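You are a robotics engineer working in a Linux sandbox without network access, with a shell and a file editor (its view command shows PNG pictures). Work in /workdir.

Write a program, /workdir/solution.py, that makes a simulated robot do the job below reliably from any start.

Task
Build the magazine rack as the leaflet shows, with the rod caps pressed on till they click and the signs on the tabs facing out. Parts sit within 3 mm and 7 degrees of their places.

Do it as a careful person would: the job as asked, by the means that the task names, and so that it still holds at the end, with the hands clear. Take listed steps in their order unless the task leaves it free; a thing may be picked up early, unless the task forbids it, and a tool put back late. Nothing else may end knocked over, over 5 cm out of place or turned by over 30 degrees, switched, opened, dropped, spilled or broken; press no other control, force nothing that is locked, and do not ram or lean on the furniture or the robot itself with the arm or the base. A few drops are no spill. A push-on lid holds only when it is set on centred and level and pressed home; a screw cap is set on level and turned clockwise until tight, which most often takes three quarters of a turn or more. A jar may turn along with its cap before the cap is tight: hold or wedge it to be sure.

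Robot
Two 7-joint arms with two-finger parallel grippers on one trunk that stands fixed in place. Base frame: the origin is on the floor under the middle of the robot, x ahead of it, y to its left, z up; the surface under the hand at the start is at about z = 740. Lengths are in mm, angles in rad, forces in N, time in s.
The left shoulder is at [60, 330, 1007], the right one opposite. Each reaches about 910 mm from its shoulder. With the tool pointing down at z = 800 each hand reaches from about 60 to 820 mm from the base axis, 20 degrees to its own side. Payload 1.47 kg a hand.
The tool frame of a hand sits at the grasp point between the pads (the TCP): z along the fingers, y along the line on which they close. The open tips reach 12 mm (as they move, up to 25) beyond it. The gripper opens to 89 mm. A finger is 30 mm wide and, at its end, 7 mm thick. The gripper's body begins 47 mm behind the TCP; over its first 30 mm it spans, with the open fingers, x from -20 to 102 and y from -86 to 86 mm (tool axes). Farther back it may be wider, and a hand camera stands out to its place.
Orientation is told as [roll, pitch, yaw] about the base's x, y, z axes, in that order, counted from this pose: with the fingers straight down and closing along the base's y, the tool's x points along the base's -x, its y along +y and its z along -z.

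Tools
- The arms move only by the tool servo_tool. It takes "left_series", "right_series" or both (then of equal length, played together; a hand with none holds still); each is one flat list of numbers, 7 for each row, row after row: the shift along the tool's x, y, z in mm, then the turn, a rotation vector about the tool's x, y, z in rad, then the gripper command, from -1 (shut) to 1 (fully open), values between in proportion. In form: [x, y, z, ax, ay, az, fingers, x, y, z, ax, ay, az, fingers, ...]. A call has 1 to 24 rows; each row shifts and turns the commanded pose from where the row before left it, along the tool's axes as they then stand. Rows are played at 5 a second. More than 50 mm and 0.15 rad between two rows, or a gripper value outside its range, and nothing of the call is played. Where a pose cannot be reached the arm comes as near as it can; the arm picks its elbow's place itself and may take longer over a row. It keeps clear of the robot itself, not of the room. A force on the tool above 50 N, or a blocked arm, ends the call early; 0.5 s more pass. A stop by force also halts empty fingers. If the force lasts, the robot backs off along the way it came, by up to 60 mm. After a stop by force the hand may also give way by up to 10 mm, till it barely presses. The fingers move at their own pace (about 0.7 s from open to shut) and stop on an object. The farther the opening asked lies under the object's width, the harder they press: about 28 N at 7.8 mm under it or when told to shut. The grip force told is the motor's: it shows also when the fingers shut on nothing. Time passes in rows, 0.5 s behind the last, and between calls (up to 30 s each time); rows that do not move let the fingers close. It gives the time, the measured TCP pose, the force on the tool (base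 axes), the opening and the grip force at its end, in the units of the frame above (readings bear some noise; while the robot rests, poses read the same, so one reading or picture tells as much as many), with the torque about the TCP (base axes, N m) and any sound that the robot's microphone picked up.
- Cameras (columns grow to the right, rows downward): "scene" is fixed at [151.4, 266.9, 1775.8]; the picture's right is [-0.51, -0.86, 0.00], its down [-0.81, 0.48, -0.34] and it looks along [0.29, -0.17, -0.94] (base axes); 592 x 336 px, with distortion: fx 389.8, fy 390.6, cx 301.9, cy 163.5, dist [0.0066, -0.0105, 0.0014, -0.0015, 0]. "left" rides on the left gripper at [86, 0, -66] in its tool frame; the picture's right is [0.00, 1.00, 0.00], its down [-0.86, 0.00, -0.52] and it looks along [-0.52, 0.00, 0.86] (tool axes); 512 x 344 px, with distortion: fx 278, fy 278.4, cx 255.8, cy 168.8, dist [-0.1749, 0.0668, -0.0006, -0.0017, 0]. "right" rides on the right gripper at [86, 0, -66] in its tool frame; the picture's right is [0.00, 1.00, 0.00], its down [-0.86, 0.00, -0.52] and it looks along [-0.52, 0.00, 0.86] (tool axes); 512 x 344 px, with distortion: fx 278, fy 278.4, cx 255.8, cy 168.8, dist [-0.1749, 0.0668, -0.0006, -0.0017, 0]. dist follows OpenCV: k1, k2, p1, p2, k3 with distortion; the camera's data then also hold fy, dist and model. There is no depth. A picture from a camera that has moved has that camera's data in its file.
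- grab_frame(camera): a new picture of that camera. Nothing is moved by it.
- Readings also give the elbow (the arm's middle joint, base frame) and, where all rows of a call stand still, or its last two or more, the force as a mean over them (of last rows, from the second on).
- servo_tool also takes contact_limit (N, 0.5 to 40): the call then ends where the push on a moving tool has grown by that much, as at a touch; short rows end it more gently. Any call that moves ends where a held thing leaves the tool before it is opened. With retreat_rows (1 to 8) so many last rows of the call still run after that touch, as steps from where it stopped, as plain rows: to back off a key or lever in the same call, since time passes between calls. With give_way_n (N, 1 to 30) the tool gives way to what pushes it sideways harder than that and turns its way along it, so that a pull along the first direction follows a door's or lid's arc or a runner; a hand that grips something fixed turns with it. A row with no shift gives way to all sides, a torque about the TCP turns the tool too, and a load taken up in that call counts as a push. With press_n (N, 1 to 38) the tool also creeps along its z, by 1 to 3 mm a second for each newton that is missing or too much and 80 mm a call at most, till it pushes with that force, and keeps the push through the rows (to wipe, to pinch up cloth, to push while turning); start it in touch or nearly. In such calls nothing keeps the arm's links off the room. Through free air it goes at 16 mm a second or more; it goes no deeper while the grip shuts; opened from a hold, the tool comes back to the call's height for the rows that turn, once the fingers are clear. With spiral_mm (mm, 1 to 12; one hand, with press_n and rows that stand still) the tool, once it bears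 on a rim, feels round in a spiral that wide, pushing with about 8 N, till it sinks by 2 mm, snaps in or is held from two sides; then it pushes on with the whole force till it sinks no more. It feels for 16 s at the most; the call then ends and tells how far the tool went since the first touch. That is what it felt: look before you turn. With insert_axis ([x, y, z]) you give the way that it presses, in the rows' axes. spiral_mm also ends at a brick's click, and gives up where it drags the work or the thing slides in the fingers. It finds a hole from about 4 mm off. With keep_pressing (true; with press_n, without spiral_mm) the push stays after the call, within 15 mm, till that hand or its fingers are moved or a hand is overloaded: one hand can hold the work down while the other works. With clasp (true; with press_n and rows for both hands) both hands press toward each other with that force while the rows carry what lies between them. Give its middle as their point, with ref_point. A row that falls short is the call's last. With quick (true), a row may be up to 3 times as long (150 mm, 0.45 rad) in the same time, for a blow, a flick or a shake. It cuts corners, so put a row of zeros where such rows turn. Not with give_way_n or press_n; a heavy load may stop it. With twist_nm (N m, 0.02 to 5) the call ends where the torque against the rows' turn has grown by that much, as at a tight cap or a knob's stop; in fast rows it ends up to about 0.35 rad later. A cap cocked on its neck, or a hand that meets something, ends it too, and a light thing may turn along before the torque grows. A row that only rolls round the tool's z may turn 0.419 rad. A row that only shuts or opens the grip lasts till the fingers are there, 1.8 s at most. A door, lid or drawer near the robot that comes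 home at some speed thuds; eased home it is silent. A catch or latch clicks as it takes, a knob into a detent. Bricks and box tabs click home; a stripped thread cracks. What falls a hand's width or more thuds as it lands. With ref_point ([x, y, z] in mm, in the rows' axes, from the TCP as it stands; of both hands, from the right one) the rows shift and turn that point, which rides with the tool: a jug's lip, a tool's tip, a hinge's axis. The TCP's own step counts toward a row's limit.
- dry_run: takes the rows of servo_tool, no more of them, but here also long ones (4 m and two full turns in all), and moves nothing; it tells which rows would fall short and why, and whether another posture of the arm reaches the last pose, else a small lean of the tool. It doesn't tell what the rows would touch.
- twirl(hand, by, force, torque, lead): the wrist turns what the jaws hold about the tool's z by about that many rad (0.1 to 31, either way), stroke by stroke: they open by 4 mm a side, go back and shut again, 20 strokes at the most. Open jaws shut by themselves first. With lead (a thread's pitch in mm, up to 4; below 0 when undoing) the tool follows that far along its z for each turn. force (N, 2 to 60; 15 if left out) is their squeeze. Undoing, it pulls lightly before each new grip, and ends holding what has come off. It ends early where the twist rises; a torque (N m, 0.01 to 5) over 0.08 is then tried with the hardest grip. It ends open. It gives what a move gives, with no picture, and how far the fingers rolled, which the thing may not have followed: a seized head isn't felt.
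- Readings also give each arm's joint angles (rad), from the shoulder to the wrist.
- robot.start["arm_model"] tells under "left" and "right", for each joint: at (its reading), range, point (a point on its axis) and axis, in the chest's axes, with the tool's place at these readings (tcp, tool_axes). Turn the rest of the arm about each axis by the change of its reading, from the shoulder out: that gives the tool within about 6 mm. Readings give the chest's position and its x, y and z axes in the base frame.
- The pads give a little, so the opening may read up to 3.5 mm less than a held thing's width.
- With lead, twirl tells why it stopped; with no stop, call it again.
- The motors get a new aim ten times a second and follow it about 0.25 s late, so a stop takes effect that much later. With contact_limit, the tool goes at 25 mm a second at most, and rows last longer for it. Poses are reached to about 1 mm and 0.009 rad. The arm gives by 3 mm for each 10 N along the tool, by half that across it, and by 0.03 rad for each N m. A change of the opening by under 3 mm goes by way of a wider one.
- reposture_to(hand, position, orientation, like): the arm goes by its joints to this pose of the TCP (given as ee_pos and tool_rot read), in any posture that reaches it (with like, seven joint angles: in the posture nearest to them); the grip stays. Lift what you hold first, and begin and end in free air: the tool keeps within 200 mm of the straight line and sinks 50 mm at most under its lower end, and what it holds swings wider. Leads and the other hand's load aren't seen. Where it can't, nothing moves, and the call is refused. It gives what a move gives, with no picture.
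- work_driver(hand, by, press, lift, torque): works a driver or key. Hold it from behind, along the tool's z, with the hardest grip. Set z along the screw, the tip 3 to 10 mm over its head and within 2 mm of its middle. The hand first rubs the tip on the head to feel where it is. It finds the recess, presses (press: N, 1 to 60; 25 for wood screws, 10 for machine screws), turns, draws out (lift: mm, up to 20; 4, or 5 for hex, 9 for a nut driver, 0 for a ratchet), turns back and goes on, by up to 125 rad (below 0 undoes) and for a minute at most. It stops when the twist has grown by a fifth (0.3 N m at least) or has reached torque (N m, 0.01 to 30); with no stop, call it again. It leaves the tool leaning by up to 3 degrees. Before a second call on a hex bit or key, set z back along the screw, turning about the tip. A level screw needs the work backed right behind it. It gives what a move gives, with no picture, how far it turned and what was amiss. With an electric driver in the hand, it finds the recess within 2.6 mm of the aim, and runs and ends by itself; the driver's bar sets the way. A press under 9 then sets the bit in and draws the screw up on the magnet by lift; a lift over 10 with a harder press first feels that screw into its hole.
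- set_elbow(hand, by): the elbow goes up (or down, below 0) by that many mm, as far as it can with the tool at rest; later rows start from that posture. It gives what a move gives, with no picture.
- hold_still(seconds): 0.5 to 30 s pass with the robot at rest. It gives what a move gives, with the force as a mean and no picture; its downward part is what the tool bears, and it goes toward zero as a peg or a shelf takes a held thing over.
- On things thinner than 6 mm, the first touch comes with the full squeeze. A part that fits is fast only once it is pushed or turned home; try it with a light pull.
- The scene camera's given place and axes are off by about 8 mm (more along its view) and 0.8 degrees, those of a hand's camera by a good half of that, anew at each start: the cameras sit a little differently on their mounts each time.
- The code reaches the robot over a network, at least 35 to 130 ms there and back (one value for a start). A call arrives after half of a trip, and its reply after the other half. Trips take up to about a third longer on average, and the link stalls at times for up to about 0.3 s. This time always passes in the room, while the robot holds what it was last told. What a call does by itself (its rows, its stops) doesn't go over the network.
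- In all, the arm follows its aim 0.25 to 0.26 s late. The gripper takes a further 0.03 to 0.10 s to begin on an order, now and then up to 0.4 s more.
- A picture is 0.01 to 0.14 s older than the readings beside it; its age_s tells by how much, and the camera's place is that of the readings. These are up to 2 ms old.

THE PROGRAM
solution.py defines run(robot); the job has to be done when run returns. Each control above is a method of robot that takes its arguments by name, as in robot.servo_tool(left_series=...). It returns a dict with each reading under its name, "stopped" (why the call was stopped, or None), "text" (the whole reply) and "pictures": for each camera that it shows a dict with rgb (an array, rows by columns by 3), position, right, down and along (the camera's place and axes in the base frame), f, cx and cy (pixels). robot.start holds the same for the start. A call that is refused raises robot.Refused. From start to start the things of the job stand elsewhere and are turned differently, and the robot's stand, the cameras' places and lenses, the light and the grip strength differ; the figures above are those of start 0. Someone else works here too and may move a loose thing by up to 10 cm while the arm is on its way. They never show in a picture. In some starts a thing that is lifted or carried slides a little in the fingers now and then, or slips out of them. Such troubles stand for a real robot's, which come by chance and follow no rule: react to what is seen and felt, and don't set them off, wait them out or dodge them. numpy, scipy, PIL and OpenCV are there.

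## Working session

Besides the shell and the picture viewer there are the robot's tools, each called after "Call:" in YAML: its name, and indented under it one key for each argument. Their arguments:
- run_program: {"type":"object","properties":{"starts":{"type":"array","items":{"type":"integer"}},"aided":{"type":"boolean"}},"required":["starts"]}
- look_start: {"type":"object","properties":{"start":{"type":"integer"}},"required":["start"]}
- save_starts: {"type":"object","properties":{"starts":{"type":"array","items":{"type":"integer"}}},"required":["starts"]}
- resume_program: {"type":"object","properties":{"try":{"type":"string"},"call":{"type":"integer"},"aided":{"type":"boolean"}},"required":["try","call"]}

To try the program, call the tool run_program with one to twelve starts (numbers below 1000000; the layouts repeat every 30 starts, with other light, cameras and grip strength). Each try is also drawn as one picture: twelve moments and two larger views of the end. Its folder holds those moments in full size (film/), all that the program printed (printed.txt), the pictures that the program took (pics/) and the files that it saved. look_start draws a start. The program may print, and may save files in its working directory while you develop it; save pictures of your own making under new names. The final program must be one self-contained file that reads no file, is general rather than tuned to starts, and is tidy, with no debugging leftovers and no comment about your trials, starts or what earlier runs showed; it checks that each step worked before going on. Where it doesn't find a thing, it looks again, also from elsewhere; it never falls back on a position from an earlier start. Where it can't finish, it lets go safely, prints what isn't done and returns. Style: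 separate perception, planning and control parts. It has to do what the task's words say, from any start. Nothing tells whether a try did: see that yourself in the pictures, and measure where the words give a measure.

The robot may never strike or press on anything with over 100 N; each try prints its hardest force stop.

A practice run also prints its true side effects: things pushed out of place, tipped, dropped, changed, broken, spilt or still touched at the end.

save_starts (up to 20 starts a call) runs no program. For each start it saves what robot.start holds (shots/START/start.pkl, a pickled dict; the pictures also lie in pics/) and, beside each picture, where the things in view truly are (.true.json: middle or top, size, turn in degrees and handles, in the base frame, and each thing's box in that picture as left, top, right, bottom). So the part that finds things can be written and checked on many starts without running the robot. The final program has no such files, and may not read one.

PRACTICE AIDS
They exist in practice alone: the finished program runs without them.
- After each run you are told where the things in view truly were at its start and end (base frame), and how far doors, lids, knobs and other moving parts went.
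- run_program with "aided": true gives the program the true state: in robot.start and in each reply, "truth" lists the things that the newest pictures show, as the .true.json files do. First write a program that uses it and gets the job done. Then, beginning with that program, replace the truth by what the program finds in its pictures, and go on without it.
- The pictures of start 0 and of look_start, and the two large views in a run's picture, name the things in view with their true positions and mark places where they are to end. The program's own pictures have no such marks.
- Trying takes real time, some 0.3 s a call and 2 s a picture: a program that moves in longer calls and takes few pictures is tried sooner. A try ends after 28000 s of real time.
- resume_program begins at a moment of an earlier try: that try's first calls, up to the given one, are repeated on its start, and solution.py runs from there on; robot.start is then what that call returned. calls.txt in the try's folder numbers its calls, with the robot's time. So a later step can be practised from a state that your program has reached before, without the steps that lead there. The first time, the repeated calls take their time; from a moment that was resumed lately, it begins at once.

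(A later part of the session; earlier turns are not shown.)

View /tmp/a.png

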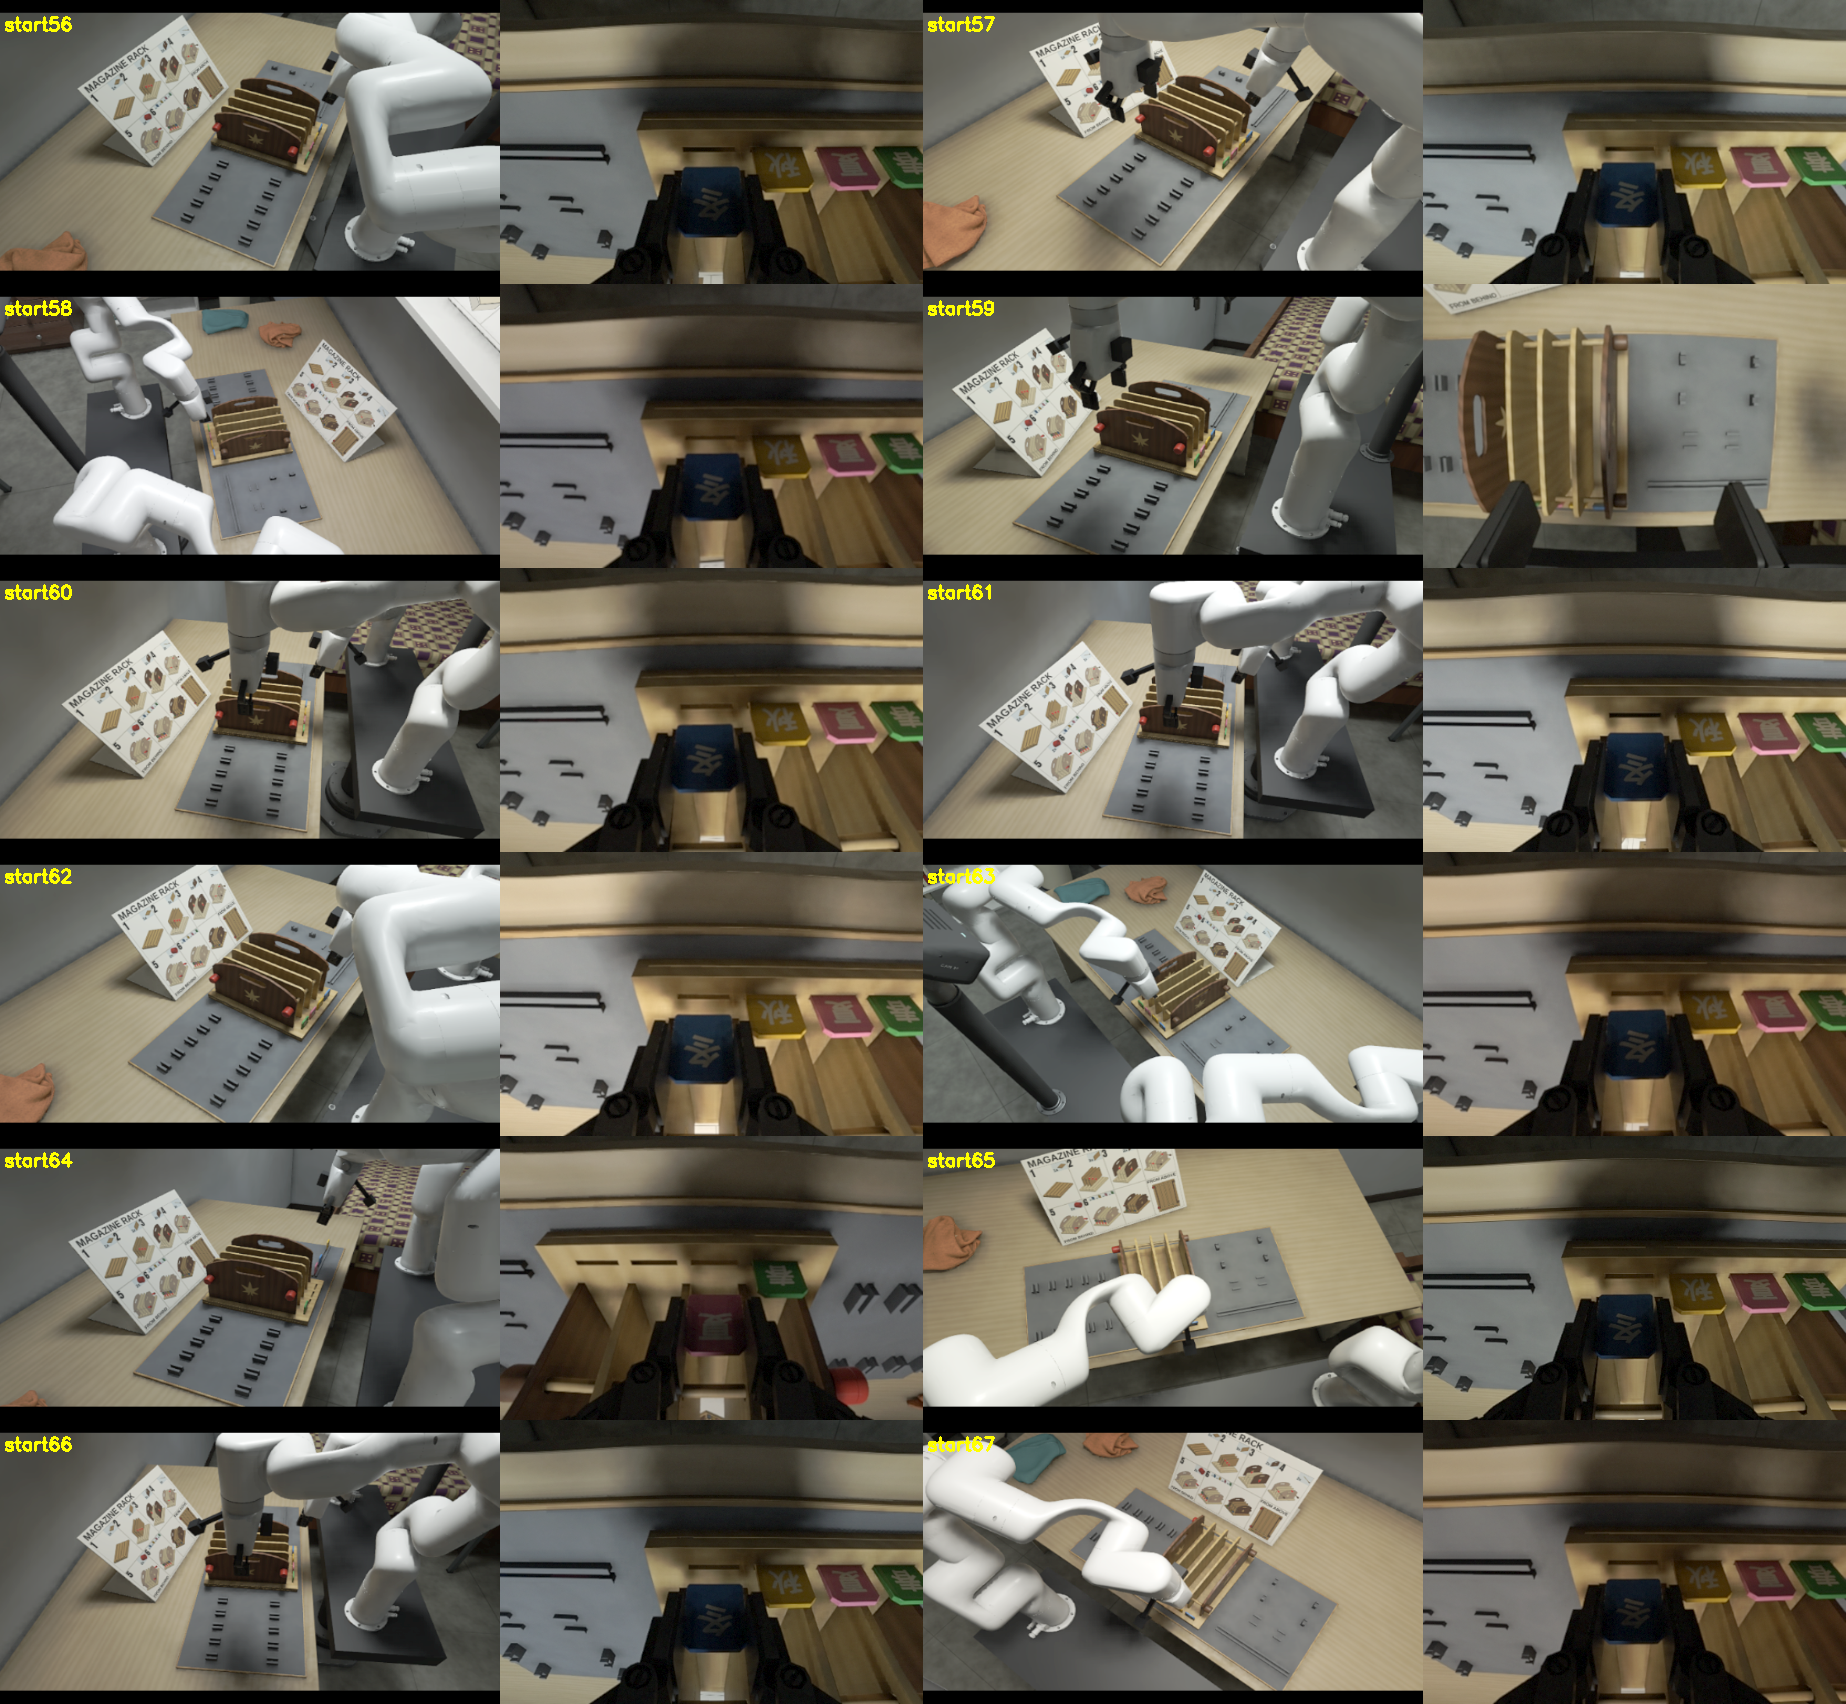

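```bash
cd /workdir && cat dev/ends.py; ls; grep -n -i -E "start [0-9]|trial|debug|truth|open\(|imwrite|pickle" solution.py | head -20
```

```text
import cv2,glob,sys,numpy as np,os
ims=[]
for d in sorted(glob.glob(f'/workdir/runs/{sys.argv[1]}_start*')):
    fs=sorted(glob.glob(d+'/film/*.png')); im=cv2.imread(fs[-1])
    ps=sorted([f for f in glob.glob(d+'/pics/*.png')],key=lambda f:int(os.path.basename(f).split('_')[0]))
    a=cv2.resize(im,(500,284)); b=cv2.resize(cv2.imread(ps[-1]),(423,284))
    x=np.hstack([a,b]); x=(255*(x/255)**.65).astype(np.uint8); cv2.putText(x,d.split('_')[-1],(4,30),0,.6,(0,255,255),2); ims.append(x)
while len(ims)%2: ims.append(ims[0]*0)
cv2.imwrite('/tmp/a.png',np.vstack([np.hstack(ims[k:k+2]) for k in range(0,len(ims),2)]))
__pycache__
build.sh
dev
pics
runs
shots
solution.py
src
start0
survey.py
448:        def misses(trial):
449:            moved = guess.nudged(trial)
450:            return np.concatenate([((view.project(moved @ outline.points) - pixels) * normal).sum(1)[found] + trial[6]
562:    def share_of(trial, camera):
563:        return trial[6:].reshape(-1, 8)[cameras.index(camera)]
571:    def misses(trial):
572:        points = level.nudged(trial) @ BASE_OUTLINE.points
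575:            own = share_of(trial, view.camera)
750:    def patterns(trials):
751:        return sign_pattern(view, [moved(*trial) for trial in trials])
753:    trials = np.insert(grid(span(4, 0.8), np.arange(-14, 4, 0.7), span(12, 4)), 0, 0, axis=1)
754:    best = trials[np.argmax(patterns(trials) @ sign)]
```

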